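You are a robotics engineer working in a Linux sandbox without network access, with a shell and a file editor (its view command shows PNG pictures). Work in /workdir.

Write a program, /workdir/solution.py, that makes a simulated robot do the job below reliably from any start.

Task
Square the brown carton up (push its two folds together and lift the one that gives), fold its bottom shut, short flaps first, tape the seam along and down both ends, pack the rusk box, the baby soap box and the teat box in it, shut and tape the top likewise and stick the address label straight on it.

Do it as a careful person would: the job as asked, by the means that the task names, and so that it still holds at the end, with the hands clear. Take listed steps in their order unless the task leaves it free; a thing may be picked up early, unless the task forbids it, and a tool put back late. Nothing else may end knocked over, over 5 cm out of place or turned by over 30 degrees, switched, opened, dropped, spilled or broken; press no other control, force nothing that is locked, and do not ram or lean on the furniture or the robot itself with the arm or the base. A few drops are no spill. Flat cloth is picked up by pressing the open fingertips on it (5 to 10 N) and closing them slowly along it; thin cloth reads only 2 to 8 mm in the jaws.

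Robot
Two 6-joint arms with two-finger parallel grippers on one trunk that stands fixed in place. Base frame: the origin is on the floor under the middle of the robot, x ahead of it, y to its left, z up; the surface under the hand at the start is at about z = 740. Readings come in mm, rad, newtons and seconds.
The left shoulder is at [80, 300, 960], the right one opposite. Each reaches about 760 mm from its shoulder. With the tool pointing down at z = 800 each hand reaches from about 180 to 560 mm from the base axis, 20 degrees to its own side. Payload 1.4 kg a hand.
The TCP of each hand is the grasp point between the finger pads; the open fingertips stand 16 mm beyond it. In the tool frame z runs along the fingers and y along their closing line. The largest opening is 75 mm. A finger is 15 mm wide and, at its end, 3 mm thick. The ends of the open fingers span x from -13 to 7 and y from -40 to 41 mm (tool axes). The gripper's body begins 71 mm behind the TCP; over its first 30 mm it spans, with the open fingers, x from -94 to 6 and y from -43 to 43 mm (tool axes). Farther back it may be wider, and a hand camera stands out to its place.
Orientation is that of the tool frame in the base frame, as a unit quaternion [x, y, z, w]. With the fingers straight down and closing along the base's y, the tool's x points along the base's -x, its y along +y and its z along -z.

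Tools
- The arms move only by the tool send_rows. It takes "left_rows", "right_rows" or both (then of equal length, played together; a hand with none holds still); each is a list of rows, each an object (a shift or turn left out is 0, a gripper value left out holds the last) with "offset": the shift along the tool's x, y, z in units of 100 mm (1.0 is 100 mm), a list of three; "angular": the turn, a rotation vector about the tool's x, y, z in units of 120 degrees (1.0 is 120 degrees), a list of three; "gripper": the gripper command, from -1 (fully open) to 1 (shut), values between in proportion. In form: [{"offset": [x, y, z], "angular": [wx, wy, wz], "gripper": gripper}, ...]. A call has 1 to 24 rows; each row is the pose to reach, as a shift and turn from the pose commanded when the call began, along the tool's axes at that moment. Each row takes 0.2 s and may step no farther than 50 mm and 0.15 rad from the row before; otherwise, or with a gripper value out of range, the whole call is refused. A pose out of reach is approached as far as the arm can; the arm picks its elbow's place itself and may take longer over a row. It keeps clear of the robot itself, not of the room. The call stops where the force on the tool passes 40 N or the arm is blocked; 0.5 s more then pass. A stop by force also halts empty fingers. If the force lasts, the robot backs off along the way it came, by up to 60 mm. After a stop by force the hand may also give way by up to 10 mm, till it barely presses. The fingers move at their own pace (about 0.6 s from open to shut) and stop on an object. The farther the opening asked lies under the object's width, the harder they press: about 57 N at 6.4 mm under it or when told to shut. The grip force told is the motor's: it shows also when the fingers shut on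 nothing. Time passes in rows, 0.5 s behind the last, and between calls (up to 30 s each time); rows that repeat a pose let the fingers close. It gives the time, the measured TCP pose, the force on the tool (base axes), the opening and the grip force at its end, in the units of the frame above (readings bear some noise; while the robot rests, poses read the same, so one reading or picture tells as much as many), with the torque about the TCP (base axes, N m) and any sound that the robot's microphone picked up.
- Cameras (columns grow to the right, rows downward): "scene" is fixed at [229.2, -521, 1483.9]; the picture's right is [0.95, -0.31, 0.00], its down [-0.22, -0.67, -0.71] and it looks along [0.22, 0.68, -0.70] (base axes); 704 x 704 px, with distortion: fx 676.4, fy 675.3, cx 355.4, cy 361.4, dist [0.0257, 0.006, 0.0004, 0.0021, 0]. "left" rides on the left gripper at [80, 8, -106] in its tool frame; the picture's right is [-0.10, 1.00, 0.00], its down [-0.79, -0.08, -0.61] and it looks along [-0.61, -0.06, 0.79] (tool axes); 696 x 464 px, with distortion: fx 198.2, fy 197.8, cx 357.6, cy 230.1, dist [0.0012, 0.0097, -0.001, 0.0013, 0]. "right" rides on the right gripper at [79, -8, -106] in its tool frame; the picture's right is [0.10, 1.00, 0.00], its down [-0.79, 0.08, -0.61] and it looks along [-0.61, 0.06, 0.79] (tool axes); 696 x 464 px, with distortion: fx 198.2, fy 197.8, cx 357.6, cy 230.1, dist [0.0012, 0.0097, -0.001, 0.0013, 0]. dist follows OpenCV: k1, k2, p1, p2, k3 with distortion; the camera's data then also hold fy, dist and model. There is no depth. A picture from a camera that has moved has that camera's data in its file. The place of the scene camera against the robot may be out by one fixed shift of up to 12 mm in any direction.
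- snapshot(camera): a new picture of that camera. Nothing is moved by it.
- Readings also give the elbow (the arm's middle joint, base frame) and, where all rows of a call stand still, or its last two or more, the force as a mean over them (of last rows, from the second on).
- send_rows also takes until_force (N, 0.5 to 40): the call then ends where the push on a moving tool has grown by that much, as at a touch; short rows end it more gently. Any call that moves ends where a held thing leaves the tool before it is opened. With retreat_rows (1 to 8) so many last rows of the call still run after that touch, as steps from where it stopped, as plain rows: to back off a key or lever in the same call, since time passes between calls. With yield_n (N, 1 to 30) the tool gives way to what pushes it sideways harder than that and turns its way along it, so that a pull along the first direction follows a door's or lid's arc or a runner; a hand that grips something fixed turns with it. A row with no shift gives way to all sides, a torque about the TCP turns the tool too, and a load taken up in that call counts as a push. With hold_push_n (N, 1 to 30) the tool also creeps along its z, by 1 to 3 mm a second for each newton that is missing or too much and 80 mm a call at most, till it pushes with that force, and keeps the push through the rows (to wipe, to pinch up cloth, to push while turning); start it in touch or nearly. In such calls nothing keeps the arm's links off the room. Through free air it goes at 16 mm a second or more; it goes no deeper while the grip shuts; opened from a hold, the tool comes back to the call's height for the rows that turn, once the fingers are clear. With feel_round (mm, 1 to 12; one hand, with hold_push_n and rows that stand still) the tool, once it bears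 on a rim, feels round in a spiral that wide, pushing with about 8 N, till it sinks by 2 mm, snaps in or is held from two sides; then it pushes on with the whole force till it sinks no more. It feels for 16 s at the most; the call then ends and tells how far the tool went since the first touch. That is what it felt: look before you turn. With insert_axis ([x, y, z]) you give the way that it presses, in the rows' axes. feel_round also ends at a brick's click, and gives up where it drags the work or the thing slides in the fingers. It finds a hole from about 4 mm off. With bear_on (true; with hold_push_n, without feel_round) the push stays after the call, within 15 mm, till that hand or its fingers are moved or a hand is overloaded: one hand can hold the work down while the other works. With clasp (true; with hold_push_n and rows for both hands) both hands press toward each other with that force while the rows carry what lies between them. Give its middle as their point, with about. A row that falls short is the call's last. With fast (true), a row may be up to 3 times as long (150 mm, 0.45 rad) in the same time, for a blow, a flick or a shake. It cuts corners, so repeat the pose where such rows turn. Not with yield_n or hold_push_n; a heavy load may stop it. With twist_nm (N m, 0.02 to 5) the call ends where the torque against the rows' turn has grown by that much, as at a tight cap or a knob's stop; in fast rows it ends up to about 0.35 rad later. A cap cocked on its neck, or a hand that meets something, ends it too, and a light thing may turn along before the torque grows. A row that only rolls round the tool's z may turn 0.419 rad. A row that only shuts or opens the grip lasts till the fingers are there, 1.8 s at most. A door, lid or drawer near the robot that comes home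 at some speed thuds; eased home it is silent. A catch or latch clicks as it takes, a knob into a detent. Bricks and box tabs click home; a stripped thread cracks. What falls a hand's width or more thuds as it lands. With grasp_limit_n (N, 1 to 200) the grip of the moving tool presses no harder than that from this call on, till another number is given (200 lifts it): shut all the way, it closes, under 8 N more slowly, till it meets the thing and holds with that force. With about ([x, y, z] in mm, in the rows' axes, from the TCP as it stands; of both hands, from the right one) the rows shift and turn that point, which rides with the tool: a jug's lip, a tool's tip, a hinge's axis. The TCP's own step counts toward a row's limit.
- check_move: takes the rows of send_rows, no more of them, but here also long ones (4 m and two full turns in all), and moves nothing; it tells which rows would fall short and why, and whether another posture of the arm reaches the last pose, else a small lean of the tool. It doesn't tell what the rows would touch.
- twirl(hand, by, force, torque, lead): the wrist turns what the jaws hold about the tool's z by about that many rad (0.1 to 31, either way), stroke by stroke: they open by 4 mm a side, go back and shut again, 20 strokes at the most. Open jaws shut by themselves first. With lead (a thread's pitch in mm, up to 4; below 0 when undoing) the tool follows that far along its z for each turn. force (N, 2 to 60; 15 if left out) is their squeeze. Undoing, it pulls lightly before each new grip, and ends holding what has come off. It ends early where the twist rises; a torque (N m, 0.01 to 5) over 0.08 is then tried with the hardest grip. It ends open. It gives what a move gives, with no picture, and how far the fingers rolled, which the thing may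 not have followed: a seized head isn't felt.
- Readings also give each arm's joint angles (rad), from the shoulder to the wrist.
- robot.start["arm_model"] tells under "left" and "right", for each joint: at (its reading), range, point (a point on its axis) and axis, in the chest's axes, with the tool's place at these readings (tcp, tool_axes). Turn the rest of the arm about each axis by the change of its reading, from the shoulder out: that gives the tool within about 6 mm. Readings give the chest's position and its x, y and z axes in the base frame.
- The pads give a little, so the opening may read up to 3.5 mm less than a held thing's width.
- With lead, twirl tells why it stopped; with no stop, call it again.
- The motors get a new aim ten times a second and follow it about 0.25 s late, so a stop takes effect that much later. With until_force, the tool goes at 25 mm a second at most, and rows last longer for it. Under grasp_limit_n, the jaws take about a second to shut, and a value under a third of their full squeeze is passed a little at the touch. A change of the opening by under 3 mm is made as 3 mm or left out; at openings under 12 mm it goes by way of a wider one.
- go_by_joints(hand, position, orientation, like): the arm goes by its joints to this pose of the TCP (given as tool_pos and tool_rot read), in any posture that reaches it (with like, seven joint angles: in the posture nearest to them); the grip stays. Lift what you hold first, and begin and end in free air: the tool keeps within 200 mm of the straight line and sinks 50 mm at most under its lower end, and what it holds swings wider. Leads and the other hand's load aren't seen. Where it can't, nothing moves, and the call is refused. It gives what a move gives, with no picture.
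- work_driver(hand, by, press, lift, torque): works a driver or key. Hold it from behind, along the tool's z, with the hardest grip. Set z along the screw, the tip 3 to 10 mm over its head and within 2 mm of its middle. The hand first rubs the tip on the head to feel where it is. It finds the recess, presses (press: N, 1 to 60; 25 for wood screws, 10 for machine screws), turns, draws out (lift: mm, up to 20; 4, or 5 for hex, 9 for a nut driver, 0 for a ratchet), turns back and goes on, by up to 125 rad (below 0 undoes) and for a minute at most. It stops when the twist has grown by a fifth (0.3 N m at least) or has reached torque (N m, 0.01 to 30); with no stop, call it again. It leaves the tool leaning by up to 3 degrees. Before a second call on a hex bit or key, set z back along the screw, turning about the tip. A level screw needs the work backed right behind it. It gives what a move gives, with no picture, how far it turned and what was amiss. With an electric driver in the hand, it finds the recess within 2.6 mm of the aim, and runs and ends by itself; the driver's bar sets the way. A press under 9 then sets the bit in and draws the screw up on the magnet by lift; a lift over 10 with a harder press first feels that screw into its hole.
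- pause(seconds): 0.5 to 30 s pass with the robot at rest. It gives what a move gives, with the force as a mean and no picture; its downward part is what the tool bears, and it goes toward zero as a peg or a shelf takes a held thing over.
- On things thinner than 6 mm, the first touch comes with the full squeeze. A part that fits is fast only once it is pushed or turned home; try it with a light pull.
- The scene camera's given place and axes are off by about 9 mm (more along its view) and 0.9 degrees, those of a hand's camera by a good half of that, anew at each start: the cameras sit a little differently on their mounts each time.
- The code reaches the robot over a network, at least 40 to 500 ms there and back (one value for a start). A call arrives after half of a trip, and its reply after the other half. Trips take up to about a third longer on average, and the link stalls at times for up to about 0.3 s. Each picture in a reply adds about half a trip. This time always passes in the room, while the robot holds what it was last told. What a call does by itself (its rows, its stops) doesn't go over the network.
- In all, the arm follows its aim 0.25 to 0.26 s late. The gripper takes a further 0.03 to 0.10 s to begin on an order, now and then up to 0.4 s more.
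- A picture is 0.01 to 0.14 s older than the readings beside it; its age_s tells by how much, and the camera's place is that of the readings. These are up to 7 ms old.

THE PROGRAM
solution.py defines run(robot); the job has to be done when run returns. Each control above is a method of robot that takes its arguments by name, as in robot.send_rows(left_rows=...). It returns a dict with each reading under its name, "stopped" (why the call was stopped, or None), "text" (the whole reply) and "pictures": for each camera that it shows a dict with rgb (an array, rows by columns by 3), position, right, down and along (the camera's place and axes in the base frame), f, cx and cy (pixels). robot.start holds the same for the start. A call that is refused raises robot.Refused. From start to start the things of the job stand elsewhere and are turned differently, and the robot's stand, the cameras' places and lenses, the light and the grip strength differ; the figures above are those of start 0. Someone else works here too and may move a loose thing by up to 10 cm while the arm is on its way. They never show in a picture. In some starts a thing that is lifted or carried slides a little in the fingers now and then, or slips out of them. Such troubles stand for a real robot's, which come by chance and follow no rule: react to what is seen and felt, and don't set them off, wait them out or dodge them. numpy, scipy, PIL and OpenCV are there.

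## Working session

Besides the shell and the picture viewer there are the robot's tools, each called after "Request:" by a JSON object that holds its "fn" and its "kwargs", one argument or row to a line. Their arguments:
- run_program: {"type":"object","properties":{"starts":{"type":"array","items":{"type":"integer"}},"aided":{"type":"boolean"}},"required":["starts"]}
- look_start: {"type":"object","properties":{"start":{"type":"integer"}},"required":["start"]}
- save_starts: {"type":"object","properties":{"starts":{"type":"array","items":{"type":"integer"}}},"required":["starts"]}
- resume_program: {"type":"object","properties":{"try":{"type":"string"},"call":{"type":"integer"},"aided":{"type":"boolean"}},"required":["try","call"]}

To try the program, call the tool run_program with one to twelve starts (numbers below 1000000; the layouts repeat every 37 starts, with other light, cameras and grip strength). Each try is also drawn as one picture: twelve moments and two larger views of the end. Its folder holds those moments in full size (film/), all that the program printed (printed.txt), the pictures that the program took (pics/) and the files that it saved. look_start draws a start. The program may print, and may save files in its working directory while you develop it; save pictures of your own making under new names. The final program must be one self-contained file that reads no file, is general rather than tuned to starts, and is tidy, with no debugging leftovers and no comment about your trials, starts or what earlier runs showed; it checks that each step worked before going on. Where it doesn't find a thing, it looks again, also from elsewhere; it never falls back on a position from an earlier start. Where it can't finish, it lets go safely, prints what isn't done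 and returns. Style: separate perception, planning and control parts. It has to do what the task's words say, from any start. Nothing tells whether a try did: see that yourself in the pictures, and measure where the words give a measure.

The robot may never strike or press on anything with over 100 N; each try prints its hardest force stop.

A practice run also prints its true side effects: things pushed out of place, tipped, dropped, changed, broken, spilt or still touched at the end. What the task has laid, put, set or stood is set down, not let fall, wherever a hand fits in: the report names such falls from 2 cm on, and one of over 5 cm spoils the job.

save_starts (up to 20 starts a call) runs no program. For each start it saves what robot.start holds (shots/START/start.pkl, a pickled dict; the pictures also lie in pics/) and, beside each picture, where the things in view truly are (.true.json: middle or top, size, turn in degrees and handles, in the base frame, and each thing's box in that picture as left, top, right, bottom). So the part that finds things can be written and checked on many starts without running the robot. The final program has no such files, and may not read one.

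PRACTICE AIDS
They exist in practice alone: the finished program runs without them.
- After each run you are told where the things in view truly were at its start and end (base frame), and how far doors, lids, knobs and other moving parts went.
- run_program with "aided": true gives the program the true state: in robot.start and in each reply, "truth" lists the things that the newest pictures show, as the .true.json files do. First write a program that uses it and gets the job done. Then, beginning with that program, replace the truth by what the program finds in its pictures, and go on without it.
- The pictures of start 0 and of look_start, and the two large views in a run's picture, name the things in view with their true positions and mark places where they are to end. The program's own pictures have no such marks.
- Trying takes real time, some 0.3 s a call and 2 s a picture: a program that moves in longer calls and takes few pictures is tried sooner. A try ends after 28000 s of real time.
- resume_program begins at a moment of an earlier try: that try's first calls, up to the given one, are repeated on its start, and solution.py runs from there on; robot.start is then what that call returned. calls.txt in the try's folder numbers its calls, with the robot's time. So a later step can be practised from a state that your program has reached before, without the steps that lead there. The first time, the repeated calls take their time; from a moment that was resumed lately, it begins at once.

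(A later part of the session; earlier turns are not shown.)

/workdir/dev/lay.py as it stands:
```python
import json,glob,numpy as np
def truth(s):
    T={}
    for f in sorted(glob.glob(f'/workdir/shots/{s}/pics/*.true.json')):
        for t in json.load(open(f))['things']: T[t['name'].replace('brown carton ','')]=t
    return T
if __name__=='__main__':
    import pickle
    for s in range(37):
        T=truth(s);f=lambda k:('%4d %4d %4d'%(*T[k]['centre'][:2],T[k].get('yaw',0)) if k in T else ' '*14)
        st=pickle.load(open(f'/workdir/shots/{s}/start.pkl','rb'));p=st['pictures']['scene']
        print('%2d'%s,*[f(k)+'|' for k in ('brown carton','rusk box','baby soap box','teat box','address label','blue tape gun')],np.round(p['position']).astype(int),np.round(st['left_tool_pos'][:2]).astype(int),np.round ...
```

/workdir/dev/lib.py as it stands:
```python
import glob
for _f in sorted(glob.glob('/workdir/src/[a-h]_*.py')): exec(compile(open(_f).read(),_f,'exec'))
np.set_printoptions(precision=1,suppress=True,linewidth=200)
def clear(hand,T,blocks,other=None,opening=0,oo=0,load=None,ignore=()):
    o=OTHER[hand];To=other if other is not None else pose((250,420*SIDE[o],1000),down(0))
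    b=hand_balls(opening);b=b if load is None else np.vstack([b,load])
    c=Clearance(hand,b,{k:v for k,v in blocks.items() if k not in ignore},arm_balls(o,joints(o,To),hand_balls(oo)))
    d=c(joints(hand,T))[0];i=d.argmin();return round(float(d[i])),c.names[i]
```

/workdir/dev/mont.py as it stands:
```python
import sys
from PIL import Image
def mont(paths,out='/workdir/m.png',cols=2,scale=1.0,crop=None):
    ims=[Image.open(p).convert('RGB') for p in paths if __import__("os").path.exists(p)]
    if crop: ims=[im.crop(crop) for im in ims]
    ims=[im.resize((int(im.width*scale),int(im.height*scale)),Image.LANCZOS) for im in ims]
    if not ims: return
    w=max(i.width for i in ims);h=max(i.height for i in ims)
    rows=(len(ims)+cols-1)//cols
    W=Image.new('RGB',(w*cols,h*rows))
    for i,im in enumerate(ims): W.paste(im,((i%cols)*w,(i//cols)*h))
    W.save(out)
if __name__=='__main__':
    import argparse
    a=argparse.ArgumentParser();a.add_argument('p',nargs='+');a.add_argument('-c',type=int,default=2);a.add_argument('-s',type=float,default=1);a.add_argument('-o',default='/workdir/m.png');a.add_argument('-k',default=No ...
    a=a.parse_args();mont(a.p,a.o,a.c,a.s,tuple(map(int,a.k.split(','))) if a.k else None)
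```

```bash
cd /workdir && cat src/f_poses.py src/f_zlayout.py
```

```text
# ------------------------------------------- planning: where the hands go

TOP = HALF_HEIGHT + CARD / 2
END = HALF_LENGTH + CARD
TIPPED = 22


def carton_pose(place, yaw, on_flaps):
    """The carton's frame when its near short wall faces yaw; it stands on open flaps or a shut end."""
    return pose((*place, TABLE + (HALF_HEIGHT + FLAP if on_flaps else TOP)), rot(Z, yaw - 180))


def footing(carton):
    """The frame on the table under the lying carton's front wall."""
    return carton.pose @ inv(lying_pose(np.eye(4), 90 - carton.skew))


def flat_touches(hand):
    """Ways for a hand's pads to bear on the flat carton, in the frame of its footing."""
    point = (-20, 70, 8) if hand == LEFT else (75, -120, 8)
    return [put(point, aimed(tilt, yaw - 90 * SIDE[hand], roll))
            for yaw in (0, -20, 20, -40, 40) for tilt in (15, 25, 35) for roll in (-90, 90)]


def fold_stop(F, off, height, lean=28):
    """The left fingertips on the table, beside the fold that stays down."""
    return F @ put((-32, HALF_LENGTH + 6 + off, height), rot(X, -lean) @ down(), (0, 3, 16))


def fold_lift(F, deg, off=0, height=0):
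    """The right fingertips' edge in the crease of the fold that gives."""
    point = (-32, -off - HALF_LENGTH - 2 * HALF_WIDTH * cosd(deg), CARD + 2 * HALF_WIDTH * sind(deg) + height)
    return F @ put(point, rot(X, 25) @ down(), (0, 3, 16))


def fold_load(F, deg):
    across = np.interp(deg, (10, 30, 50, 70, 90, 110, 135), (14, 11, 8, 7.5, 4, 0, -2))
    return F[:3, :3] @ (0, across, np.interp(deg, (10, 30, 50, 70, 85, 100, 135), (1, 0, -3, -8, -17, -12, -7)))


def facing(C):
    return heading(-C[:3, 0]) % 360


def flap_pinch(C, side, deg, slant, along, out, turn):
    """Jaws round a flap, the fingers in its plane and slanted toward its x."""
    z = X * sind(slant) - Y * cosd(slant)
    return flap_frame(C, side, deg) @ put((along, out, 0), frame(z, turn * np.cross(Z, z)))


def roof_pinch(C):
    """The left jaws on the flap that is uppermost while the carton lies."""
    return flap_pinch(C, "far long", 0, -30, 0, 50, 1)


def tipped(C, deg):
    """The lying carton, tipped about the far edge that it rests on."""
    edge = np.array([0, -HALF_WIDTH - CARD, -HALF_HEIGHT - FLAP])
    return C @ pose(edge, rot(X, -deg)) @ pose(-edge)


def roof_hook(C, deg):
    """The open jaws lift that flap while the carton tips; they are turned as they will be once it is TIPPED."""
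    return put(tip_of(roof_pinch(tipped(C, deg))), roof_pinch(tipped(C, TIPPED))[:3, :3])


def aloft(C, height):
    """The open carton with its lowest corner at this height over the table."""
    return raised(C, TABLE + height + abs(C[2, :3]) @ (END, HALF_WIDTH + CARD, HALF_HEIGHT + FLAP) - C[2, 3])


def near_short_pinch(C, deg):
    return flap_pinch(C, "near short", deg, -20, 0, 52, 1)


def far_short_pinch(C, deg):
    return flap_pinch(C, "far short", deg, 28, -10, 52, -1)


def long_pinch(C, side, deg):
    """The left jaws on a long flap's near end, the fingers nearly along its hinge."""
    way = SIDES[side][1]
    slant = np.interp(C[2, 3] - TABLE, (TOP, HALF_HEIGHT + FLAP), (57 + 5 * way, 64))
    return flap_pinch(C, side, deg, -slant * way, 93 * way, 60, way)


def flap_push(C, side, deg, lean, along):
    """Shut fingers on a flap: their slanted back on its free edge at first, then their tips on its face."""
    n = C[:3, :3] @ SIDES[side]
    R = frame(n * sind(lean) - Z * cosd(lean), n)
    F = flap_frame(C, side, deg)
    if deg < 45 + lean:
        return put(app(F, (along, FLAP, CARD / 2)), R, (-21, 0, 3))
    return put(app(F, (along, PUSH_RADIUS, CARD / 2)), R, (np.interp(deg - lean, (80, 130), (-8, 6)), 0, 16))


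PUSH_RADIUS, FORK = 60.0, 36.0
SPRUNG, HANDED_OVER = 40.0, 65.0        # where a long flap springs back to, and where one hand takes it over from the other


def near_short_push(C, deg):
    return flap_push(C, "near short", deg, np.interp(deg, (135, 165), (-26, -15)), 0)


def fork_push(C, side, deg, R, along):
    """Open jaws astride a flap, the outer finger's pad on its face."""
    outer = np.sign(R[:, 1] @ C[:3, :3] @ SIDES[side])
    return put(app(flap_frame(C, side, deg), (along, PUSH_RADIUS - 4, CARD / 2)), R, (0, outer * FORK / 2, 16))


def near_short_fork(C, deg):
    return fork_push(C, "near short", deg, near_short_pinch(C, np.interp(deg, (0, 60), (-10, -25)))[:3, :3], 0)


def far_short_fork(C, deg):
    return fork_push(C, "far short", deg, far_short_pinch(C, np.interp(deg, (10, 60), (10, 0)))[:3, :3], -10)


def flap_load(C, side, deg, T):
    """What the fingers exert to hold a flap at deg against its crease."""
    moment = (230 if "short" in side else 340) * np.interp(deg, (-10, 20, 90, 160), (0, 0.85, 1, 1.2))
    return [(-flap_frame(C, side, max(deg, 30))[:3, 2] * moment / PUSH_RADIUS, tip_of(T))]


def far_long_press(C, deg, height=0):
    """The right fingertips on the far long flap, clear of the near one's swing."""
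    return put(app(flap_frame(C, "far long", deg), (-65, 44, CARD / 2)) + Z * height, aimed(20 + height / 4, facing(C) - 150, 45))


def seam_hold(C, deg=90):
    """The left fingertips on both long flaps, near the end where the tape will finish; with the jaws' opening."""
    _, across, height = app(flap_frame(np.eye(4), "far long", deg), (0, 56, CARD / 2))
    return put(app(C, (-60, 0, height)), aimed(35, facing(C) - 180), (7, 0, 16)), min(2 * across, 75)


def side_hold(C, height=0):
    """Shut fingertips on the far long flap, out of the tape gun's way."""
    return put(app(C, (-80, 60, TOP + height)), aimed(55, -90, -45))


def wall_touch(point, normal, lean, slant):
    """Shut fingertips on an upright wall, slanted only about the tool's x so that their pads bear.

    The hand comes from above, leaning away from the robot by 'lean'.
    """
    away = np.cross(normal, Z) * np.sign(normal[1])
    up = Z * cosd(lean) + away * sind(lean)
    return put(point + 2 * normal, frame(-normal * cosd(slant) - up * sind(slant), Z * sind(lean) - away * cosd(lean)))


def wall_touches(C, axle, normal):
    """Ways to touch the carton where an axle comes out of a long wall, in the carton's frame."""
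    point = app(C, axle + normal * (HALF_WIDTH + CARD))
    return [inv(C) @ wall_touch(point, C[:3, :3] @ normal, lean, slant) for lean in range(-70, 71, 7) for slant in (36, 45, 54)]


def tumbled(spot, height, deg):
    """The upside-down carton over a spot, its middle at this height, rolled away from the robot by deg."""
    return shadow(spot) @ pose(Z * height, rot(Y, deg))


def way_onto_wall(spot, C):
    turn = [tumbled(spot, height, deg) for height, deg in ((185, 30), (180, 60), (END + 22, 90), (END - 3, 90))]
    return [raised(C, 20), between(raised(C, 20), tumbled(spot, 185, 15), 0.6)] + turn


def way_upright(spot, C):
    stages = (END + 20, 90), (145, 120), (125, 150), (78, 180), (TOP - 1, 180)
    return [raised(C, 12)] + [tumbled(spot, height, deg) for height, deg in stages]


def settled(C):
    """How the carton comes to rest from a pose on these ways."""
    quarters = round(np.arccos(np.clip(C[2, 2], -1, 1)) * 2 / np.pi)
    return tumbled(pose(C[:3, 3], rot(Z, heading(C[:3, 1]) - 90)), (HALF_HEIGHT + FLAP, END, TOP)[quarters], 90 * quarters)


FLOOR = 2 * CARD + 0.5 - TOP
BERTHS = {"rusk box": (20, -38, 0, -18), "baby soap box": (10, 32, 0, 9), "teat box": (20, -29, 40, -9)}     # x, y, height, tilt


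def berth(name):
    along, across, base, _ = BERTHS[name]
    return pose((along, across, FLOOR + base + GOODS[name][2] / 2))


def stowing_way(name):
    """The hand's poses from the carton's mouth to a box's berth; a tilt keeps the hand off the long flaps."""
    (_, across, _, tilt), size = BERTHS[name], GOODS[name]
    last = raised(berth(name), size[1] / 2 * abs(sind(tilt)) + 1) @ pose((0, 0, 0), rot(X, tilt)) @ box_grip(size)
    stages = (-8, 148, 0), (-8, 100, 0.1), (-8, 62, 0.35), (-3, 34, 0.65)
    return [pose((x, across * part, z), rot(X, tilt * part) @ down(0)) for x, z, part in stages if z > last[2, 3] + 15] + [last]


def box_grip(size, turn=0, pitch=0, roll=0):
    """The hand on a box, behind its middle, so that the box comes to lie clear of the near flap's swing."""
    return pose((0, 0, 0), rot(Z, turn)) @ put((-16, 0, size[2] / 2 - 19), rot(X, roll) @ rot(Y, pitch) @ down(0))


LABEL_GRIP = put((-41, 0, 0), aimed(60, 0, 90))
LABEL_SPOT = pose((0, -30, TOP + 0.5))


def label_hold(S, height):
    """The held end of the label at this height over its spot S, while its free end rests on the carton."""
    return S @ pose((98 - np.sqrt(97 ** 2 - min(height, 62) ** 2), 0, height)) @ LABEL_GRIP


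def label_dab(S, x, height=0):
    return S @ put((x, 0, height), aimed(32, 135), (7, 0, 16))


# The tape gun's frame: x toward its nose, z along the roller.
GUN_WEIGHT, GUN_CENTRE, GUN_BUTT = 3.8, (30, 0, 0), (-137, -17, 0)
ROLLER, ROLLER_RADIUS = np.array([141.5, -50.5, 0]), 12.0
TAPE_START, TAPE_END = -174, 180
GUN_JAWS = 46
GUN_CARRY_GRIP = pose((-57, -17, 2), down(0))
GUN_WORK_GRIP = pose((-34, -17, -7), down(180))


def gun_at(C, roller, nose):
    """The gun with its roller's middle at this point of the carton; nose is its angle from straight down."""
    R = frame(-C[:3, 1], -Z * cosd(nose) - C[:3, 0] * sind(nose))
    return put(app(C, roller), R, ROLLER)


def seam_path(s):
    """The roller's middle (x, z), the surface's normal and the way ahead, s mm from the middle of the seam."""
    side, beyond = (-1 if s > 0 else 1), max(abs(s) - END, 0)
    turn = min(np.degrees(beyond / ROLLER_RADIUS), 90)
    normal = np.array([side * sind(turn), 0, cosd(turn)])
    edge = np.array([side * min(abs(s), END), 0, TOP - max(beyond - ROLLER_RADIUS * np.pi / 2, 0)])
    return edge + ROLLER_RADIUS * normal, normal, np.cross(normal, Y)


def seam_nose(s):
    return np.interp(s, (-130, -95, -40, 40, 105, 125), (20, 8, 10, -20, -55, -60))


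def seam_pressure(s):
    """Lighter round the edges, where the soft arm would jump."""
    return np.interp(abs(s), (95, 112, 132, 145), (7, 3, 3, 5.5))


# The roller's place and the nose's angle before the tape is laid, and while it is drawn over the blade.
TAPE_STANDOFF = seam_path(TAPE_START)[0] + (18, 0, 8), 20
TAPE_CUT = [(seam_path(TAPE_END)[0] + shift, -55) for shift in ((-22, -5, 15), (-45, -55, 110))]
# Where the tape has to be, with the hand that can look there and the surface's normal.
TAPE_LINES = ((LEFT, ((-105, 0, TOP), (105, 0, TOP)), Z),
              (LEFT, ((-END, 0, TOP - 10), (-END, 0, TOP - 32)), -X),
              (RIGHT, ((END, 0, TOP - 10), (END, 0, TOP - 32)), X))
# ---------------------------------------- planning: where the work is done

def best_place(handiest, margins, enough=12):
    """The place near the handiest one that leaves most room, up to enough; margins(place) yields distances to spare."""
    def cost(change):
        return np.linalg.norm(change * (1, 1, 1, 3, 3, 3)) / 30

    steps = range(-150, 151, 15)
    best, place = -np.inf, handiest
    for change in sorted(np.array([(x, y, 0, 0, 0, turn) for x in steps for y in steps for turn in range(-45, 46, 5)]), key=cost):
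        least, T = enough, nudged(handiest, change)
        if least - cost(change) <= best:
            break
        for spare in margins(T):
            least = min(least, spare)
            if least - cost(change) <= best:
                break
        else:
            best, place = least - cost(change), T
    layout_note(place, margins)
    return place


def best_touch(hand, touches, way, blocks, enough=np.inf):
    """Of the ways to touch the carton, the first that leaves the arm enough room, or most, while the carton goes this way."""
    return max(touches, key=lambda T: min(margin(hand, [C @ T for C in way], blocks, opening=0), enough))


def bulk(C):
    """The space that the standing carton takes."""
    return block(raised(shadow(C), 125), (2 * END, 2 * (HALF_WIDTH + CARD), 250))


def opening_space(F):
    """The space that the flat carton needs to be opened."""
    return block(F @ pose((0, -65, 80)), (2 * (HALF_HEIGHT + FLAP), 400, 160))


class Layout:
    """The places for the stages of the job, each as near to where the arms work best as this room allows."""

    def __init__(self, room):
        self.room, self.gun_found = room, room.things["gun"][0]
        self.fixed = {name: b for name, b in room.things.items() if name not in (*GOODS, "gun", "table")}
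        self.flat = footing(room.carton)
        if not self.can_open(self.flat):
            self.flat = best_place(pose((400, -45, TABLE)), self.opening_margins, 16)
        self.packing = best_place(carton_pose((360, -42), 185, False), self.packing_margins)
        self.bottom = best_place(carton_pose((435, -45), 138, True), self.turning_margins)
        self.standing = best_place(self.bottom, self.standing_margins)
        self.top = best_place(carton_pose((465, -72), 138, False), self.closing_margins)
        self.reserved = {"standing": bulk(self.standing), "bottom": bulk(self.bottom), "packing": bulk(self.packing)}
        self.gun_rest = best_place(pose((400, -440, self.gun_found[2, 3]), rot(Z, -95)), self.gun_margins, 20)
        self.gun_home = best_place(self.gun_found, self.home_margins, 18)

    def on_table(self, T, length, width):
        """How far a rectangle lies inside the table's front edge."""
        return app(inv(self.fixed["label"][0]) @ T, rectangle(0, length, width))[:, 0].min() - TABLE_EDGE

    def can_open(self, F):
        return distance(opening_space(F), {"stand": self.fixed["stand"]}) > 12 and abs(heading(F[:3, 0])) < 25

    def opening_margins(self, F):
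        C = lying_pose(F, 90)
        yield self.on_table(F, 64, 220)
        yield distance(opening_space(F), self.fixed)
        yield margin(RIGHT, [fold_lift(F, 0, 40), fold_lift(F, 90), fold_lift(F, 138)], self.fixed)
        yield margin(LEFT, [fold_stop(F, 3, 0), backed(roof_hook(C, 0), 45), roof_hook(C, TIPPED)], self.fixed)

    def packing_margins(self, C):
        yield self.on_table(C, 70, 70)
        yield distance(bulk(C), self.fixed)

    def standing_margins(self, C):
        yield distance(bulk(C), self.fixed) - 12
        yield margin(LEFT, [roof_pinch(C), backed(roof_pinch(C), 45), near_short_pinch(C, -4)], self.fixed)

    def closing_margins(self, C):
        yield self.on_table(C, 170, 110)
        yield distance(bulk(C), self.fixed) - 6
        rollers = [(seam_path(s)[0], seam_nose(s)) for s in (-128, -40, 105, TAPE_END)] + [TAPE_STANDOFF, *TAPE_CUT]
        yield margin(RIGHT, [gun_at(C, *roller) @ GUN_WORK_GRIP for roller in rollers], self.fixed, load_balls("gun", GUN_WORK_GRIP))
        left_arm = arm_balls(LEFT, joints(LEFT, side_hold(C)), hand_balls(0))[0][0]
        yield cdist([app(gun_at(C, *roller), GUN_BUTT) for roller in rollers], left_arm).min() - 62
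        pinches = [long_pinch(C, "far long", HANDED_OVER), long_pinch(C, "near long", 80)]
        yield margin(LEFT, [*pinches, backed(pinches[0], 36), near_short_pinch(C, -10), near_short_push(C, 163), side_hold(C)], self.fixed)
        yield margin(RIGHT, [far_short_pinch(C, 10), far_short_fork(C, 90), far_long_press(C, 45, 45)], self.fixed)

    def turning_margins(self, C):
        yield from self.closing_margins(C)
        way = [C @ pose(-20 * Y), *way_onto_wall(self.packing, C)]
        yield max(margin(RIGHT, [stage @ T for stage in way], self.fixed) for T in wall_touches(C, -10 * Z, -Y))

    def gun_margins(self, G):
        yield self.on_table(G, *SIZES["gun"][:2])
        yield distance(block(G, SIZES["gun"]), {**self.fixed, **self.reserved, "top": bulk(self.top)})
        yield margin(RIGHT, [raised(G @ grip, height) for grip in (GUN_CARRY_GRIP, GUN_WORK_GRIP) for height in (0, 80)], self.fixed)

    def room_by_stand(self, T):
        return margin(RIGHT, [raised(T, height) for height in (0, 20, 40, 60)], {"stand": self.fixed["stand"]}, opening=GUN_JAWS)

    def home_margins(self, G):
        shift, turn = gap(G, self.gun_found)
        yield 50 - max(shift, 130 * turn)
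        yield self.room_by_stand(G @ GUN_CARRY_GRIP)

    def is_in_the_way(self, name):
        return distance(self.room.things[name], {**self.reserved, "flat": opening_space(self.flat)}) < 6

    def aside(self, held, for_upright_hand=False):
        """A place out of the way for the box in the left hand."""
        def margins(T):
            yield self.on_table(T, *size[:2]) + 25
            yield distance(block(T, size), {**things, **kept_free})
            yield margin(LEFT, [T @ held.grip, eased(LEFT, raised(T @ held.grip, 55))], things, opening=70)
            if for_upright_hand:
                yield max(margin(LEFT, [T @ box_grip(size, turn)], things) for turn in (0, 180))

        size, things = GOODS[held.name], self.room.blocks(but=("table",))
        kept_free = {} if for_upright_hand else {**self.reserved, "flat": opening_space(self.flat)}
        handiest = (480, 200) if for_upright_hand else (600, 260)
        return best_place(pose((*handiest, held.origin[2, 3]), held.origin[:3, :3]), margins, 25)
```

```bash
cd /workdir; sed -n '/== fold the bottom/,/TROUBLE @310/p' runs/092_start1/log.txt | tail -42 | cut -c1-200; sed -n '275,302p' runs/092_start1/who.txt
```

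```text
[577] s-40 e-4,-1 p0.7 roller[45,1,63] n9 [-2,1,2] d[1,7,0] rip
[584] side Le[-3,-12,24]F[1,-3,-13] Re[1,0,8]F[0,0,-2] bb=90 fb=90 lb=90 lw=89 rb=90 d[1,3,0] -0.7deg t90
[590] s20 e3,-0 p0.3 roller[-21,0,63] n-12 [-2,1,1] d[1,3,0] rip, rip, rip, rip
[594] s70 e-2,-1 p0.5 roller[-67,-4,62] n-37 [-3,-1,1] d[1,3,0] rip, rip
[597] s96 e-3,-1 p0.9 roller[-91,-4,61] n-51 [-2,-1,0] d[1,3,0] rip
[599] edge 106 sunk 0 roller[-104,-2,61] n-55 [-2,-1,-1] d[1,3,0] rip
[600] edge 113 sunk 11 roller[-123,1,51] n-54 [-5,-2,-1] d[1,3,0]
[602] s140 e3,-1 p0.6 roller[-121,-4,39] n-60 [-5,-2,-1] d[2,2,0]
[603] s152 e1,-4 p0.4 roller[-118,-5,29] n-60 [-5,-2,-1] d[5,4,0] rip
[605] s166 e1,-3 p0.3 roller[-116,-3,15] n-60 [-5,-2,-1] d[6,5,0]
[606] s180 e2,-2 p0.1 roller[-115,-2,0] n-60 [-5,-2,-1] d[7,6,0] rip
lowered 0 3.2
@271 set_down r gun [45,45] [2,1,0]-1 
@273 is_taped l cart [28,19,19,28,9,10] [1,1,0]~1 [1,90,90,90,90]
@276 tape l [43,51,56,61,64,65,68,71,69,69,70,70]
@278 tape l [66,66,66,67,68,68,67,66,66,66,66,67]
@281 tape r [21,21,22,22,21,19,18,19,20,20,20,20]
== tape the bottom: call 281 t 655
@284 tumble r cart [33,3,11,6,5,13] [5,1,0]~2 [2,90,90,90,90]
@287 tumble l cart [33,3,7,6,7,3] [0,0,0]~1 [1,90,90,90,90]
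[677] clasp -6 Le[21,5,-5]F[-6,-3,0] Re[-10,-17,-11]F[20,2,-9] bb=90 fb=90 lb=90 lw=89 rb=90 d[0,-1,0] 0.0deg t90
     left wall[-112,-1,2] back wall[1,76,2] brown carton[0,-77,0]
[678] clasp -7 Le[26,6,-6]F[-7,-4,0] Re[-11,-20,-12]F[16,3,-6] bb=90 fb=90 lb=90 lw=89 rb=90 d[1,1,0] 1.0deg t90
     left wall[-109,-1,0] back wall[3,77,0] brown carton[2,-75,0]
[680] clasp -7 Le[27,6,-9]F[-7,-3,2] Re[-12,-22,-15]F[17,4,-6] bb=90 fb=90 lb=90 lw=89 rb=90 d[1,0,-2] 1.0deg t90
     left wall[-108,-1,-4] back wall[3,77,-4] brown carton[2,-77,-2]
[683] clasp -1 Le[27,14,-5]F[-10,-2,5] Re[-15,-25,-31]F[18,16,-11] bb=90 bt=5 fb=90 lb=90 lw=89 rb=90 d[25,-14,-14] -24.3deg t95
     left wall[-69,32,-50] back wall[63,54,-20] brown carton[-6,-84,-22]
[685] clasp -8 Le[27,16,-4]F[-11,-2,6] Re[-40,-17,-22]F[11,16,-7] bb=90 bt=9 fb=90 lb=90 lw=89 rb=90 d[21,-25,-14] -42.0deg t91
     left wall[-45,49,-62] back wall[69,29,11] brown carton[-23,-82,-40]
[687] clasp -4 Le[-7,20,-15]F[1,-10,1] Re[4,-18,-11]F[-2,11,-1] bb=90 fb=90 lb=90 lw=89 rb=90 d[47,-3,13] -4.0deg t93
     left wall[-15,5,-79] back wall[58,74,15] brown carton[44,-80,8]
[689] clasp -4 Le[-9,15,-6]F[1,-11,-2] Re[-9,-17,-3]F[0,10,-3] bb=90 fb=90 lb=90 lw=89 rb=90 d[10,-2,32] -5.0deg t90
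     left wall[10,7,-79] back wall[10,75,40] brown carton[10,-78,25]
[691] clasp -4 Le[-8,14,-3]F[0,-12,-4] Re[-11,-17,0]F[0,11,-4] bb=90 fb=90 lb=90 lw=89 rb=90 d[-16,-2,31] -4.0deg t90
     left wall[-16,6,-80] back wall[-16,74,40] brown carton[-16,-78,25]
@301 turn_over r cart [10,18,10,19,16,9] NO [1,90,90,90,90]
@304 turn_over r cart [9,21,14,9,14,13] NO [1,90,90,90,90]
@306 turn_over r cart [16,26,26,9,13,20] [0,-21,-12]~146 [-1,90,90,90,90]
@308 turn_over r cart [15,15,13,14,16,10] NO [-1,90,90,90,90]
@310 turn_over r cart [11,12,20,11,17,5] NO [-1,90,90,90,90]
TROUBLE @310 the carton is not to be seen turn_over:1954 find:1087
275 644 send_rows is_taped:2012 tape_end:2023 
276 644 snapshot is_taped:2012 tape_end:2023 
277 648 send_rows is_taped:2012 tape_end:2023 
278 648 snapshot is_taped:2012 tape_end:2023 
279 651 send_rows is_taped:2011 tape_end:2023 
280 655 send_rows is_taped:2012 tape_end:2023 
281 655 snapshot is_taped:2012 tape_end:2023 
282 662 send_rows approach:1547 tumble:1931 
283 664 send_rows approach:1547 tumble:1931 
284 664 snapshot approach:1548 tumble:1931 
285 667 send_rows approach:1549 tumble:1931 
286 671 send_rows approach:1547 tumble:1931 
287 671 snapshot approach:1548 tumble:1931 
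288 674 send_rows approach:1549 tumble:1931 
289 675 send_rows tumble:1934 turn_over:1952 
290 677 send_rows tumble:1936 turn_over:1952 
291 678 send_rows tumble:1936 turn_over:1952 
292 680 send_rows tumble:1936 turn_over:1952 
293 683 send_rows tumble:1936 turn_over:1952 
294 685 send_rows tumble:1936 turn_over:1952 
295 687 send_rows tumble:1936 turn_over:1952 
296 689 send_rows tumble:1936 turn_over:1952 
297 691 send_rows tumble:1936 turn_over:1952 
298 692 send_rows tumble:1943 turn_over:1952 
299 694 send_rows tumble:1944 turn_over:1952 
300 698 send_rows turn_over:1954 attempt:1614 
301 698 snapshot turn_over:1954 attempt:1614 
302 705 send_rows turn_over:1954 attempt:1614 
```

```bash
cd /workdir && sed -n '/pick baby soap box 0 0 0 10/,/TROUBLE @95/p' runs/092_start18/log.txt | cut -c1-200; sed -n '58,86p' runs/092_start18/who.txt; echo; sed -n '/place marg \[450/,/== make room/p' runs/092_start1/log.txt | cut -c1-220
```

```text
pick baby soap box 0 0 0 10
@57 pick l baby [55,56,24,24] [-2,-2,0]0 
@60 glance pick l baby [10,49,23] [13,-62] [-18,60,0]-1
@62 pick l baby [6,50] [-4,-4,0]0 
@64 pick l baby [46,49] [-3,-2,0]0 
@66 pick l baby [55,56] [-3,-2,0]0 
@68 glance pick l baby [49,48] [-1,0] [-3,-2,0]0
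TROUBLE @69 the jaws did not get the baby soap box make_room:1686 pick:1973 shut_on:1569
pick baby soap box 180 0 16 -5
@76 pick l baby [9] NO 
@78 pick l baby [14,40] [-4,-3,0]1 
@81 pick l baby [57,53] [-2,0,0]1 
@83 pick l baby [43,42] [-4,-3,0]0 
TROUBLE @85 stopped in row 7 (left hand): the force on the tool passed its limit at 40 N (the readings are from after the stop); the commanded pose is now the mea make_room:1686 pick:1972 reach_for:15
regain left False [-0.8  0.8 -3.1  0.2  0.5 -0.2]
pick baby soap box 0 0 -8 -14
@93 pick l baby [41,40] [-3,-2,0]0 
TROUBLE @95 stopped in row 7 (left hand): the force on the tool passed its limit at 42 N (the readings are from after the stop); the commanded pose is now the mea make_room:1686 pick:1972 reach_for:15
58 181 send_rows approach:1549 reach_for:1557 
59 184 send_rows reach_for:1559 pick:1972 
60 184 snapshot reach_for:1560 pick:1972 
61 187 send_rows reach_for:1562 pick:1972 
62 187 snapshot approach:1548 reach_for:1557 
63 192 send_rows approach:1548 reach_for:1557 
64 192 snapshot approach:1548 reach_for:1557 
65 195 send_rows approach:1547 reach_for:1557 
66 195 snapshot approach:1548 reach_for:1557 
67 199 send_rows reach_for:1559 pick:1972 
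68 199 snapshot reach_for:1560 pick:1972 
69 206 send_rows shut_on:1567 pick:1973 
70 206 snapshot attempt:1618 trial:2291 
71 208 send_rows back_off:1604 attempt:1619 
72 209 send_rows back_off:1608 attempt:1619 
73 212 send_rows back_off:1604 attempt:1619 
74 215 send_rows back_off:1608 attempt:1619 
75 220 send_rows approach:1547 reach_for:1557 
76 220 snapshot approach:1548 reach_for:1557 
77 224 send_rows approach:1548 reach_for:1557 
78 224 snapshot approach:1548 reach_for:1557 
79 230 send_rows approach:1548 reach_for:1557 
80 232 send_rows approach:1548 reach_for:1557 
81 232 snapshot approach:1548 reach_for:1557 
82 239 send_rows approach:1547 reach_for:1557 
83 239 snapshot approach:1548 reach_for:1557 
84 241 send_rows approach:1549 reach_for:1557 
85 244 send_rows reach_for:1559 pick:1972 stopped in row 7 (left hand): the force on the tool passed its limit at 40 N (the readings are from after the stop); the commanded pose is now the measured one
86 244 snapshot attempt:1618 trial:2291 

place marg [450,170] 200 [33,23,35]
lowered 0 0.5
@73 set_down l baby [59,58] [-3,-1,0]-1 
@75 make_room l cart [27,28,13,16,15,2,7,7,11,13] [-4,-2,0]~1 [88,0,0,0,0]
open [155,-40,-39,14]
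TROUBLE @78 stopped in row 10 (right hand): the force on the tool passed its limit at 44 N (the readings are from after the stop); the commanded pose is now the m make_room:1696 slide_flat_carton:1678 lines:620 play:599
regain right False [ 0.8  0.1 -0.5 -0.2  0.  -0.2]
regain left False [ 0.9 -0.8  0.6 -0.1 -0.2  0.1]
@87 make_room l cart [28,27,23,17,15,15,11,8,9,9] [-1,0,0]~1 [88,0,0,0,0]
open [151,-40,-39,20]
[267] slid Le[-5,-13,7]F[1,3,-6] Re[-18,-4,7]F[4,5,-15] lw=2 [365,-30,742] y-87 t0
@96 make_room l cart [33,34,22,18,18,13,19,16] [-1,-4,0]~1 [88,0,0,0,0]
open [31,19,13,31]
== make room: call 96 t 275
```

```bash
cd /workdir && python3 dev/mont.py runs/092_start18/trouble69.png runs/092_start18/v/68.png runs/092_start1/trouble78.png runs/092_start1/trouble310.png -c 2 -s 700; ls runs/092_start18 | head -30; tail -20 runs/092_start18/calls.txt | cut -c1-200
```

```text
calls.txt
film
film.png
log.txt
pics
printed.txt
solution.py
st
state_38.pkl
trouble104.pkl
trouble104.png
trouble69.pkl
trouble69.png
trouble85.pkl
trouble85.png
trouble95.pkl
trouble95.png
v
who.txt
91 255.6 s send_rows
92 260.0 s send_rows
93 260.4 s snapshot
94 262.1 s send_rows
95 264.8 s send_rows
96 265.3 s snapshot
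97 267.0 s send_rows
98 268.6 s send_rows
99 271.2 s send_rows
100 272.3 s go_by_joints
101 276.4 s send_rows
102 281.0 s send_rows
103 281.4 s snapshot
104 285.6 s send_rows
105 285.9 s snapshot
106 287.7 s send_rows
107 288.9 s send_rows
108 290.4 s send_rows
109 291.5 s go_by_joints
110 296.9 s send_rowsbash: 10457 Killed                     python3 dev/mont.py runs/092_start18/trouble69.png runs/092_start18/v/68.png runs/092_start1/trouble78.png runs/092_start1/trouble310.png -c 2 -s 700
```

View /workdir/m.png

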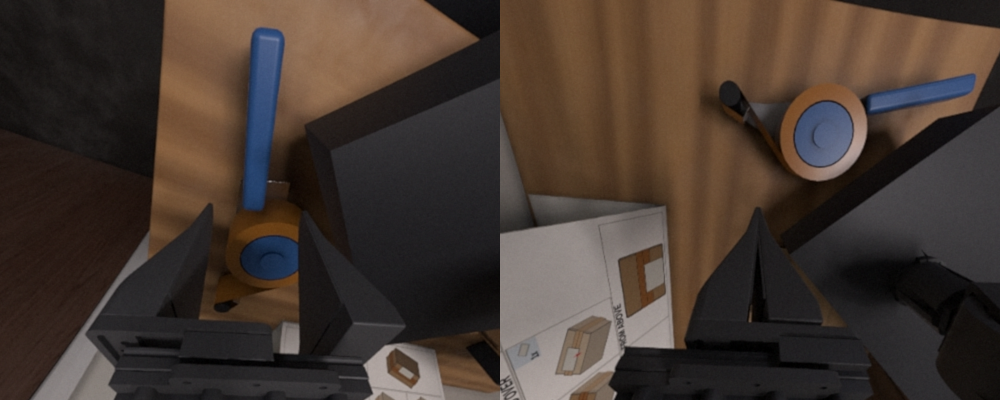

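```bash
cd /workdir && cat dev/mont.py; python3 dev/mont.py runs/092_start18/trouble69.png runs/092_start18/v/68.png runs/092_start1/trouble78.png runs/092_start1/trouble310.png -c 2 -s 0.9
```

```text
import sys
from PIL import Image
def mont(paths,out='/workdir/m.png',cols=2,scale=1.0,crop=None):
    ims=[Image.open(p).convert('RGB') for p in paths if __import__("os").path.exists(p)]
    if crop: ims=[im.crop(crop) for im in ims]
    ims=[im.resize((int(im.width*scale),int(im.height*scale)),Image.LANCZOS) for im in ims]
    if not ims: return
    w=max(i.width for i in ims);h=max(i.height for i in ims)
    rows=(len(ims)+cols-1)//cols
    W=Image.new('RGB',(w*cols,h*rows))
    for i,im in enumerate(ims): W.paste(im,((i%cols)*w,(i//cols)*h))
    W.save(out)
if __name__=='__main__':
    import argparse
    a=argparse.ArgumentParser();a.add_argument('p',nargs='+');a.add_argument('-c',type=int,default=2);a.add_argument('-s',type=float,default=1);a.add_argument('-o',default='/workdir/m.png');a.add_argument('-k',default=None)
    a=a.parse_args();mont(a.p,a.o,a.c,a.s,tuple(map(int,a.k.split(','))) if a.k else None)
```

View /workdir/m.png

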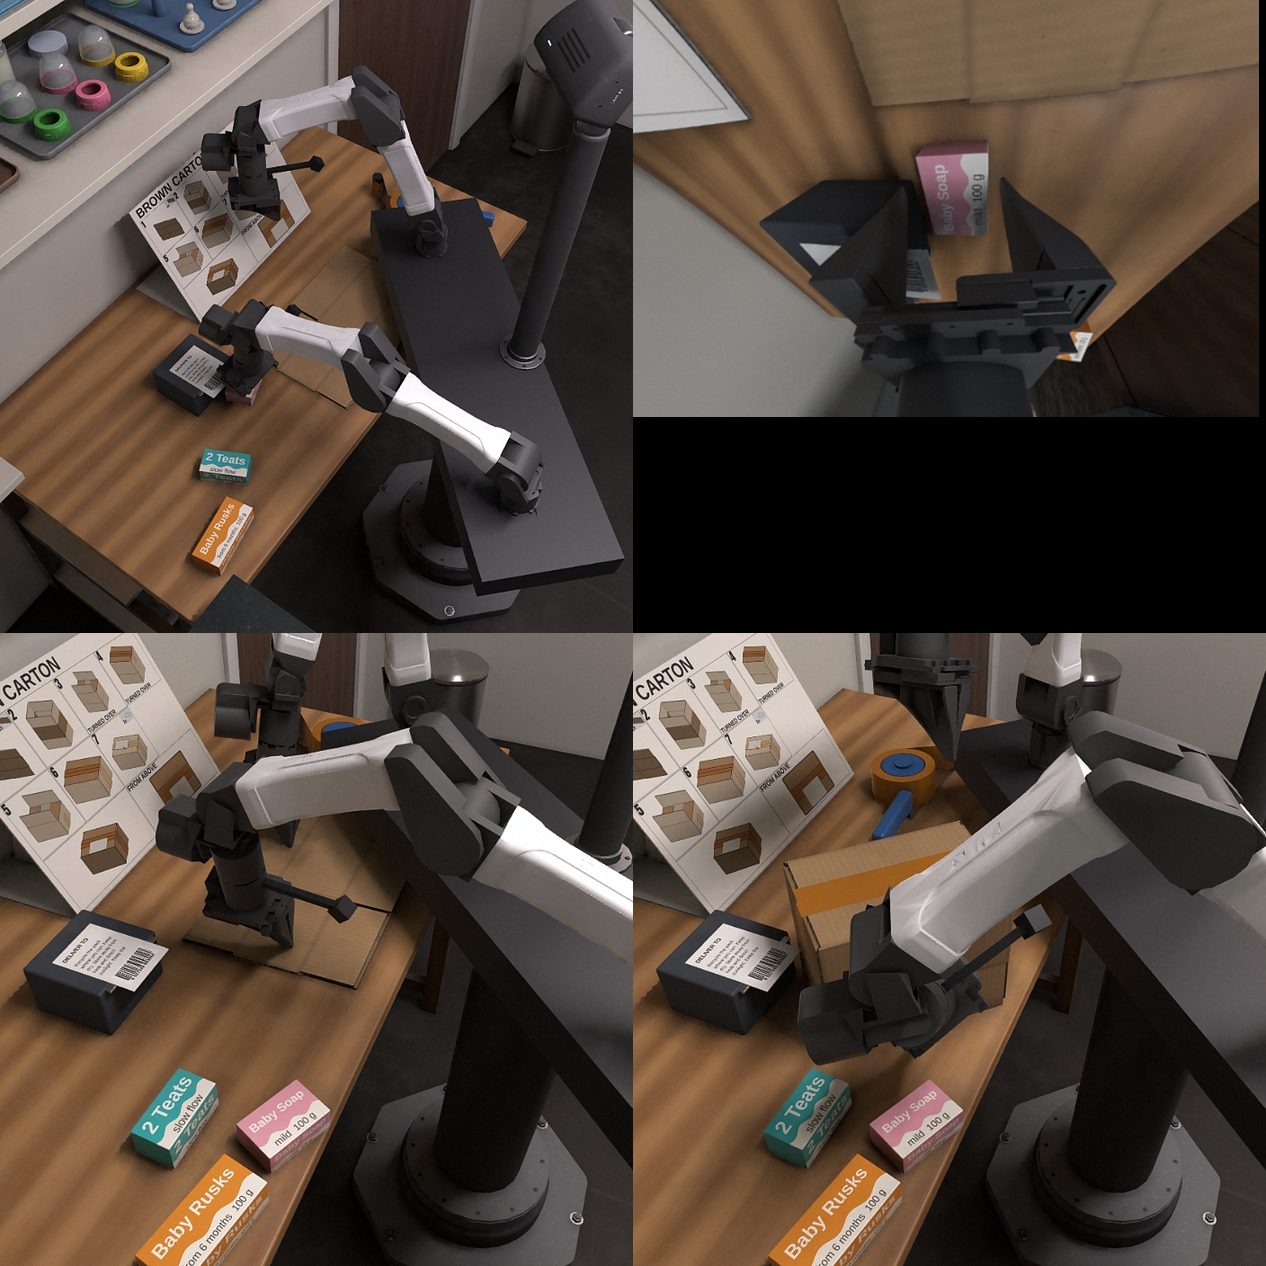

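```bash
cd /workdir && grep -E 'tape [lr] ' runs/092_start15/log.txt | cut -c1-100; sed -n '/== tape the top/,$p' runs/092_start15/log.txt | cut -c1-160 | head -24; echo; sed -n '/== tape the top/,$p' runs/092_start33/log.txt | cut -c1-160 | head -16; python3 dev/mont.py runs/092_start15/v/{277,665,680,684}.png runs/092_start33/v/{586,589}.png -c 2 -s 0.9
```

```text
@269 tape l [41,49,57,56,63,64,65,63,65,67,71,63]
@271 tape l [72,69,67,67,67,67,70,69,65,66,68,67]
@274 tape r [9,8,8,8,7,6,7,8,8,6,7,8]
@277 tape r [3,4,4,4,4,4,4,4,4,4,3,3]
@279 tape r [5,5,6,6,5,5,5,5,3,4,4,2]
@343 tape l [36,47,54,58,62,67,70,67,68,74,66,70]
@345 tape l [70,70,70,70,68,69,67,64,66,66,69,71]
@348 tape r [10,9,10,10,9,9,10,10,10,10,9,9]
@412 tape l [39,46,53,60,61,66,68,71,69,71,70,68]
@414 tape l [69,70,70,71,67,67,69,68,67,70,71,70]
@417 tape r [14,14,14,14,14,13,13,13,12,11,11,10]
@657 tape l [15,29,41,50,53,58,63,66,69,69,65,69]
@659 tape l [70,69,66,64,63,64,63,64,65,66,66,66]
@662 tape r [36,34,35,39,38,38,38,39,39,38,38,38]
== tape the top: call 662 t 1259
@665 take_label l labe [31,32,22,9,7] NO 
@667 take_label l labe [40,40,40,40,40] [-7,3,0]-1 
@669 take_label l labe [30,11,30,10,22] NO 
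@671 take_label l labe [39,38,38,17,37] [-6,3,0]-0 
@674 glance take_label l labe [30,28,8] [-1,1] [-6,3,0]-0
@676 take_label l labe [32,9,31,15,9] NO 
@678 take_label l labe [37,37,35,21,21] [-5,3,0]-0 
[1295] pinched label Le[9,-8,28]F[4,-2,-6] w0.0 w0.0 bb=90 bt=90 ft=90 lt=90 lw=90 rt=90 d[70,4,0] 1.0deg t90
@683 glance take_label l labe [31,17,31,18,30] [-2,2] [-5,3,0]-0
[1300] peeled bb=90 bt=90 ft=90 lt=90 lw=90 rt=90 d[39,3,0] 10.0deg t90
== take the label: call 684 t 1300
@686 stick_label r cart [16,18,30,17,23,23] [-1,0,0]~2 [-2,90,90,90,90]
@688 stick_label r cart [34,34,18,5,5] [-2,1,0]~3 [-2,90,90,90,90]
@690 stick_label r cart [33,33,15,17,19,13] [0,-2,0]~2 [-1,90,90,90,90]
@693 stick_label r cart [33,32,15,6,11,12] [0,-2,0]~2 [-1,90,90,90,90]
[1321] above Le[-3,0,1]F[7,-5,-5] bb=90 bt=90 ft=90 lt=90 lw=90 rt=90 d[-2,1,0] -0.1deg t90
[1327] laid bb=90 bt=90 ft=90 lt=90 lw=90 rt=90 d[-2,1,0] -0.1deg t90
@712 stick_label r stuc [22,16] NO 
@715 stick_label r stuc [23,19] NO 
@717 stick_label r stuc [22,28] NO 
@719 stick_label r stuc [23,43,31] [-45,13,30]-1 
@721 stick_label r stuc [30,22] NO 
TROUBLE @721 the stuck label is not to be seen stick_label:2060 find:1087

== tape the top: call 580 t 1145
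@583 take_label l labe [54,54] [-2,4,0]-0 
@586 glance take_label l labe [54,53,16] [1,0] [-2,4,0]-0
[1160] pinched label Le[9,-8,28]F[3,-1,-6] w0.0 w0.0 bb=90 bt=90 ft=90 lt=90 lw=89 rt=90 d[41,13,0] -13.3deg t90
@589 glance take_label l labe [58,58] [3,2] [-2,4,0]-0
TROUBLE @589 the label did not come off its feeder take_label:2035
@596 take_label l labe [54,54] [-3,4,0]-0 
@598 glance take_label l labe [55,54] [1,0] [-3,4,0]-0
[1184] pinched label Le[9,-7,28]F[7,-4,-8] Re[1,0,-3]F[0,0,5] w0.0 w0.0 bt=90 ft=90 lt=90 lw=89 rt=90 d[49,11,0] -20.3deg t90
@601 glance take_label l labe [57,56] [4,3] [-3,4,0]-0
TROUBLE @601 the label did not come off its feeder take_label:2035
@609 take_label l labe [55,55] [-3,4,0]-0 
@611 glance take_label l labe [55,54] [1,0] [-3,4,0]-0
[1209] pinched label Le[10,-7,29]F[3,-1,-6] Re[2,0,-3]F[0,0,5] w0.0 w0.0 bt=90 ft=90 lt=90 lw=89 rt=90 d[52,12,0] -24.3deg t90
@614 glance take_label l labe [57,57] [3,3] [-3,4,0]-0
TROUBLE @614 the label did not come off its feeder take_label:2035
```

View /workdir/m.png

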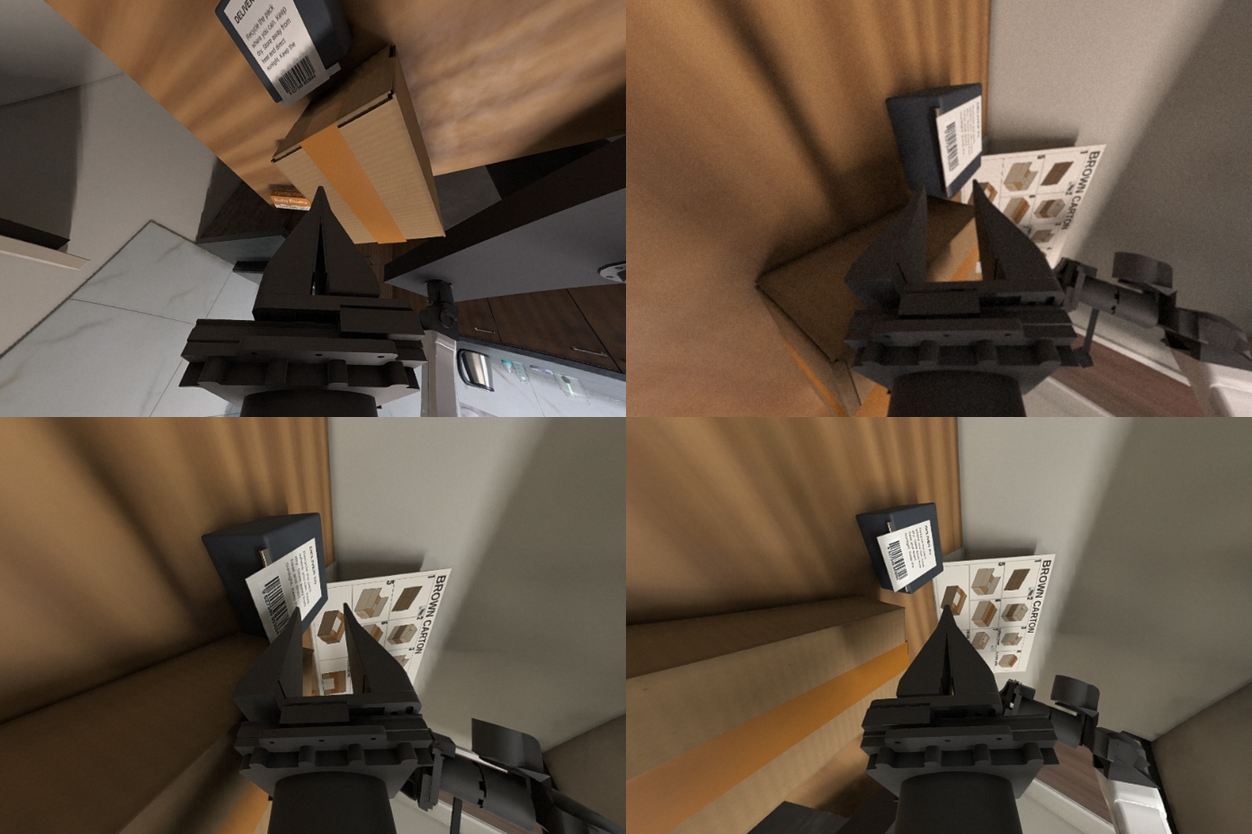

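```bash
cd /workdir && cat dev/see.py | head -40; cat dev/lab.py; grep -h 'glance take_label' runs/08[5-9]*/log.txt runs/09*/log.txt | cut -c1-80 | awk '{print $6,$7}' | tr '\n' ';'; echo; grep -h 'tape r' runs/08[5-9]*/log.txt runs/09*/log.txt | awk '{print $4}' | cut -d, -f6 | tr '\n' ' '
```

```text
from lib import *
import os
if os.path.exists("/workdir/m.png"): os.remove("/workdir/m.png")
import lib,pickle,json,glob,time
from lay import truth
class Still:
    def __init__(s,start): s.start=start;s.next=None
    def snapshot(s,camera): return s.next or s.start
FITS=[]
lib.sight_note=lambda eyes,view,name,fits: FITS.__setitem__(slice(None),fits)
def eyes_at(s):
    r=Still(pickle.load(open(f'/workdir/shots/{s%37}/start.pkl','rb')));return Eyes(Arms(r,Room()))
def pkl_view(e,f,cam=None):
    p=pickle.load(open(f,'rb'));cam=cam or min(HANDS,key=lambda h:np.linalg.norm(p['read'][h][:3,3]-p['position']));r={'pictures':{cam:p}}
    if 'jpg' in p: p['rgb']=cv2.imdecode(p['jpg'],1)
    for h in HANDS: T=p['read'][h];r.update({h+'_tool_pos':T[:3,3],h+'_tool_rot':Rotation.from_matrix(T[:3,:3]).as_quat(),h+'_width':p['opening'][h]})
    e.arms.robot.next=r;v=e.view(cam,np.array([450,0,740.]));v.truth=p['truth'];v.p=p;return v
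def draw(e,v,names,col=(0,255,0),im=None,k=2,err=np.zeros(6)):
    v.camera=e.arms.calibration[v.hand].camera(v.reading,v.given);v=v.nudged(err)
    if im is None: im=cv2.resize(np.clip(v.rgb*(100/v.rgb.mean()),0,255).astype(np.uint8),None,fx=k,fy=k,interpolation=cv2.INTER_CUBIC)
    for n in names:
        lines,blocks=e.shape(n)(np.zeros(11))
        P=pieces_of(lines,1+(np.linalg.norm(lines[:,1]-lines[:,0],axis=1)/7).astype(int)).mean(1)
        for p in v.pixels(P[v.shows(P,blocks+e.screens(n))]): cv2.circle(im,tuple(np.round(((p+.5)*k-.5)*4).astype(int).tolist()),3,col,-1,cv2.LINE_AA,2)
    return im
def save(ims,cols=2,scale=1,out='/workdir/m.png'):
    h=max(i.shape[0] for i in ims);w=max(i.shape[1] for i in ims);rows=-(-len(ims)//cols);W=np.zeros((h*rows,w*cols,3),np.uint8)
    for i,im in enumerate(ims): W[i//cols*h:i//cols*h+im.shape[0],i%cols*w:i%cols*w+im.shape[1]]=im
    cv2.imwrite(out,cv2.resize(W,None,fx=scale,fy=scale,interpolation=cv2.INTER_AREA)[:,:,::-1])
def tpose(t): return pose(t['centre'],rot(Z,t['yaw']))
TN={'label':'address label','gun':'blue tape gun','carton':'brown carton'}
def miss(e,n,T):
    t=T.get(TN.get(n,n))
    if not t: return None
    if n=='carton': C=e.room.carton.squared_about('near long')@pose(-Y*76.75)
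    else: C=e.room.things[n][0]
    return np.r_[(C[:3,3]-t['centre'])[:2],wrap(heading(C[:3,0])-t['yaw']+90*(n=='label'),180)]
def replay(run,call,name=None):
    """eyes and view as they were before a sighting"""
    d=glob.glob(f'/workdir/runs/{run}')[0];st=pickle.load(open(sorted(glob.glob(f'{d}/v/{call}_{(name or "")[:4]}*.pkl'))[-1],'rb'))
from lib import *
exec(open('/workdir/dev/harness.py').read().split('def things6')[1].split('def run')[0].join(['def things6','']))
def scene(on,spot=None,psi=None,**flaps):
    class J: pass
    C=carton_pose(spot or WORK_SPOTS[bool(on)][0],psi or WORK_SPOTS[bool(on)][1],on);j=J();j.room=room=Room();things6(j);room.carton=Carton(C,on)
    room.carton.flaps.update({k.replace('_',' '):v for k,v in flaps.items()});return C,room
def qd(h,T): return np.degrees(joints(h,T)).round().astype(int).tolist()
PARK=pose((380,-430,920),down(0))
def layout(x0,y0):
    class J: pass
    j=J();j.room=room=Room();things6(j)
    for k in room.things:
        if k not in ('table','stand','mast'): room.things[k]=(moved(room.things[k][0],(x0-386,y0+45,0)),room.things[k][1])
    return room
def marg(hand,poses,blocks,opening=0,load=None,other=None):
    b=hand_balls(opening);o=OTHER[hand];b=b if load is None else np.vstack([b,load])
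    c=Clearance(hand,b,blocks,arm_balls(o,joints(o,pose((150,700*SIDE[o],1000),down(0)) if other is None else other),hand_balls(0)))
    q=np.array([joints(hand,T) for T in poses]);d=c(q).min(0)
    J=np.minimum(q-JOINT_LOW,JOINT_HIGH-q);l=120*J.min()
    return (round(float(d.min())),c.names[d.argmin()]) if d.min()<l else (round(float(l)),f'J{J.min(0).argmin()+1}@{J.min(1).argmin()}')

def room_of(s):
    import json,glob
    T={}
    for f in glob.glob(f'/workdir/shots/{s}/pics/*.true.json'):
        d=json.load(open(f))
        for t in (d if isinstance(d,list) else d.get('things',[])): T[t['name']]=t
    r=Room();at=lambda t,d=0:pose((*t['centre'][:2],TABLE),rot(Z,t['yaw']+d));F=at(T['brown carton'],90)
    r.lay_out('carton',F);r.lay_out('label',at(T['address label'],90));r.furnish()
    for n in GOODS:
        if n in T: r.lay_out(n,at(T[n]))
    r.lay_out('gun',at(T['blue tape gun']) if 'blue tape gun' in T else F@pose((63,-443,0),rot(Z,12)))
    return r
[50,50] [0,2];[23,24,20,15] [1,-1];[49,49] [1,2];[22,9,17] [1,-1];[49,50,7] [1,2];[21,8] [1,-1];[48,21,47] [1,2];[21,9] [0,-1];[52,52] [0,2];[21,22,20] [0,0];[49,49,10] [1,2];[20,17,20] [2,-1];[49,49] [1,1];[20,20,18] [1,-2];[30,28,8] [-1,1];[31,17,31,18,30] [-2,2];[51,50] [0,2];[23,16,19,13] [-2,0];[54,53,16] [1,0];[58,58] [3,2];[55,54] [1,0];[57,56] [4,3];[55,54] [1,0];[57,57] [3,3];[56,56] [1,0];[57,57] [3,3];
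30 50 20 38 48 22 47 44 52 13 68 44 19 50 54 27 51 6 4 5 9 13 38 7 26 20 37 9 60 40 
```

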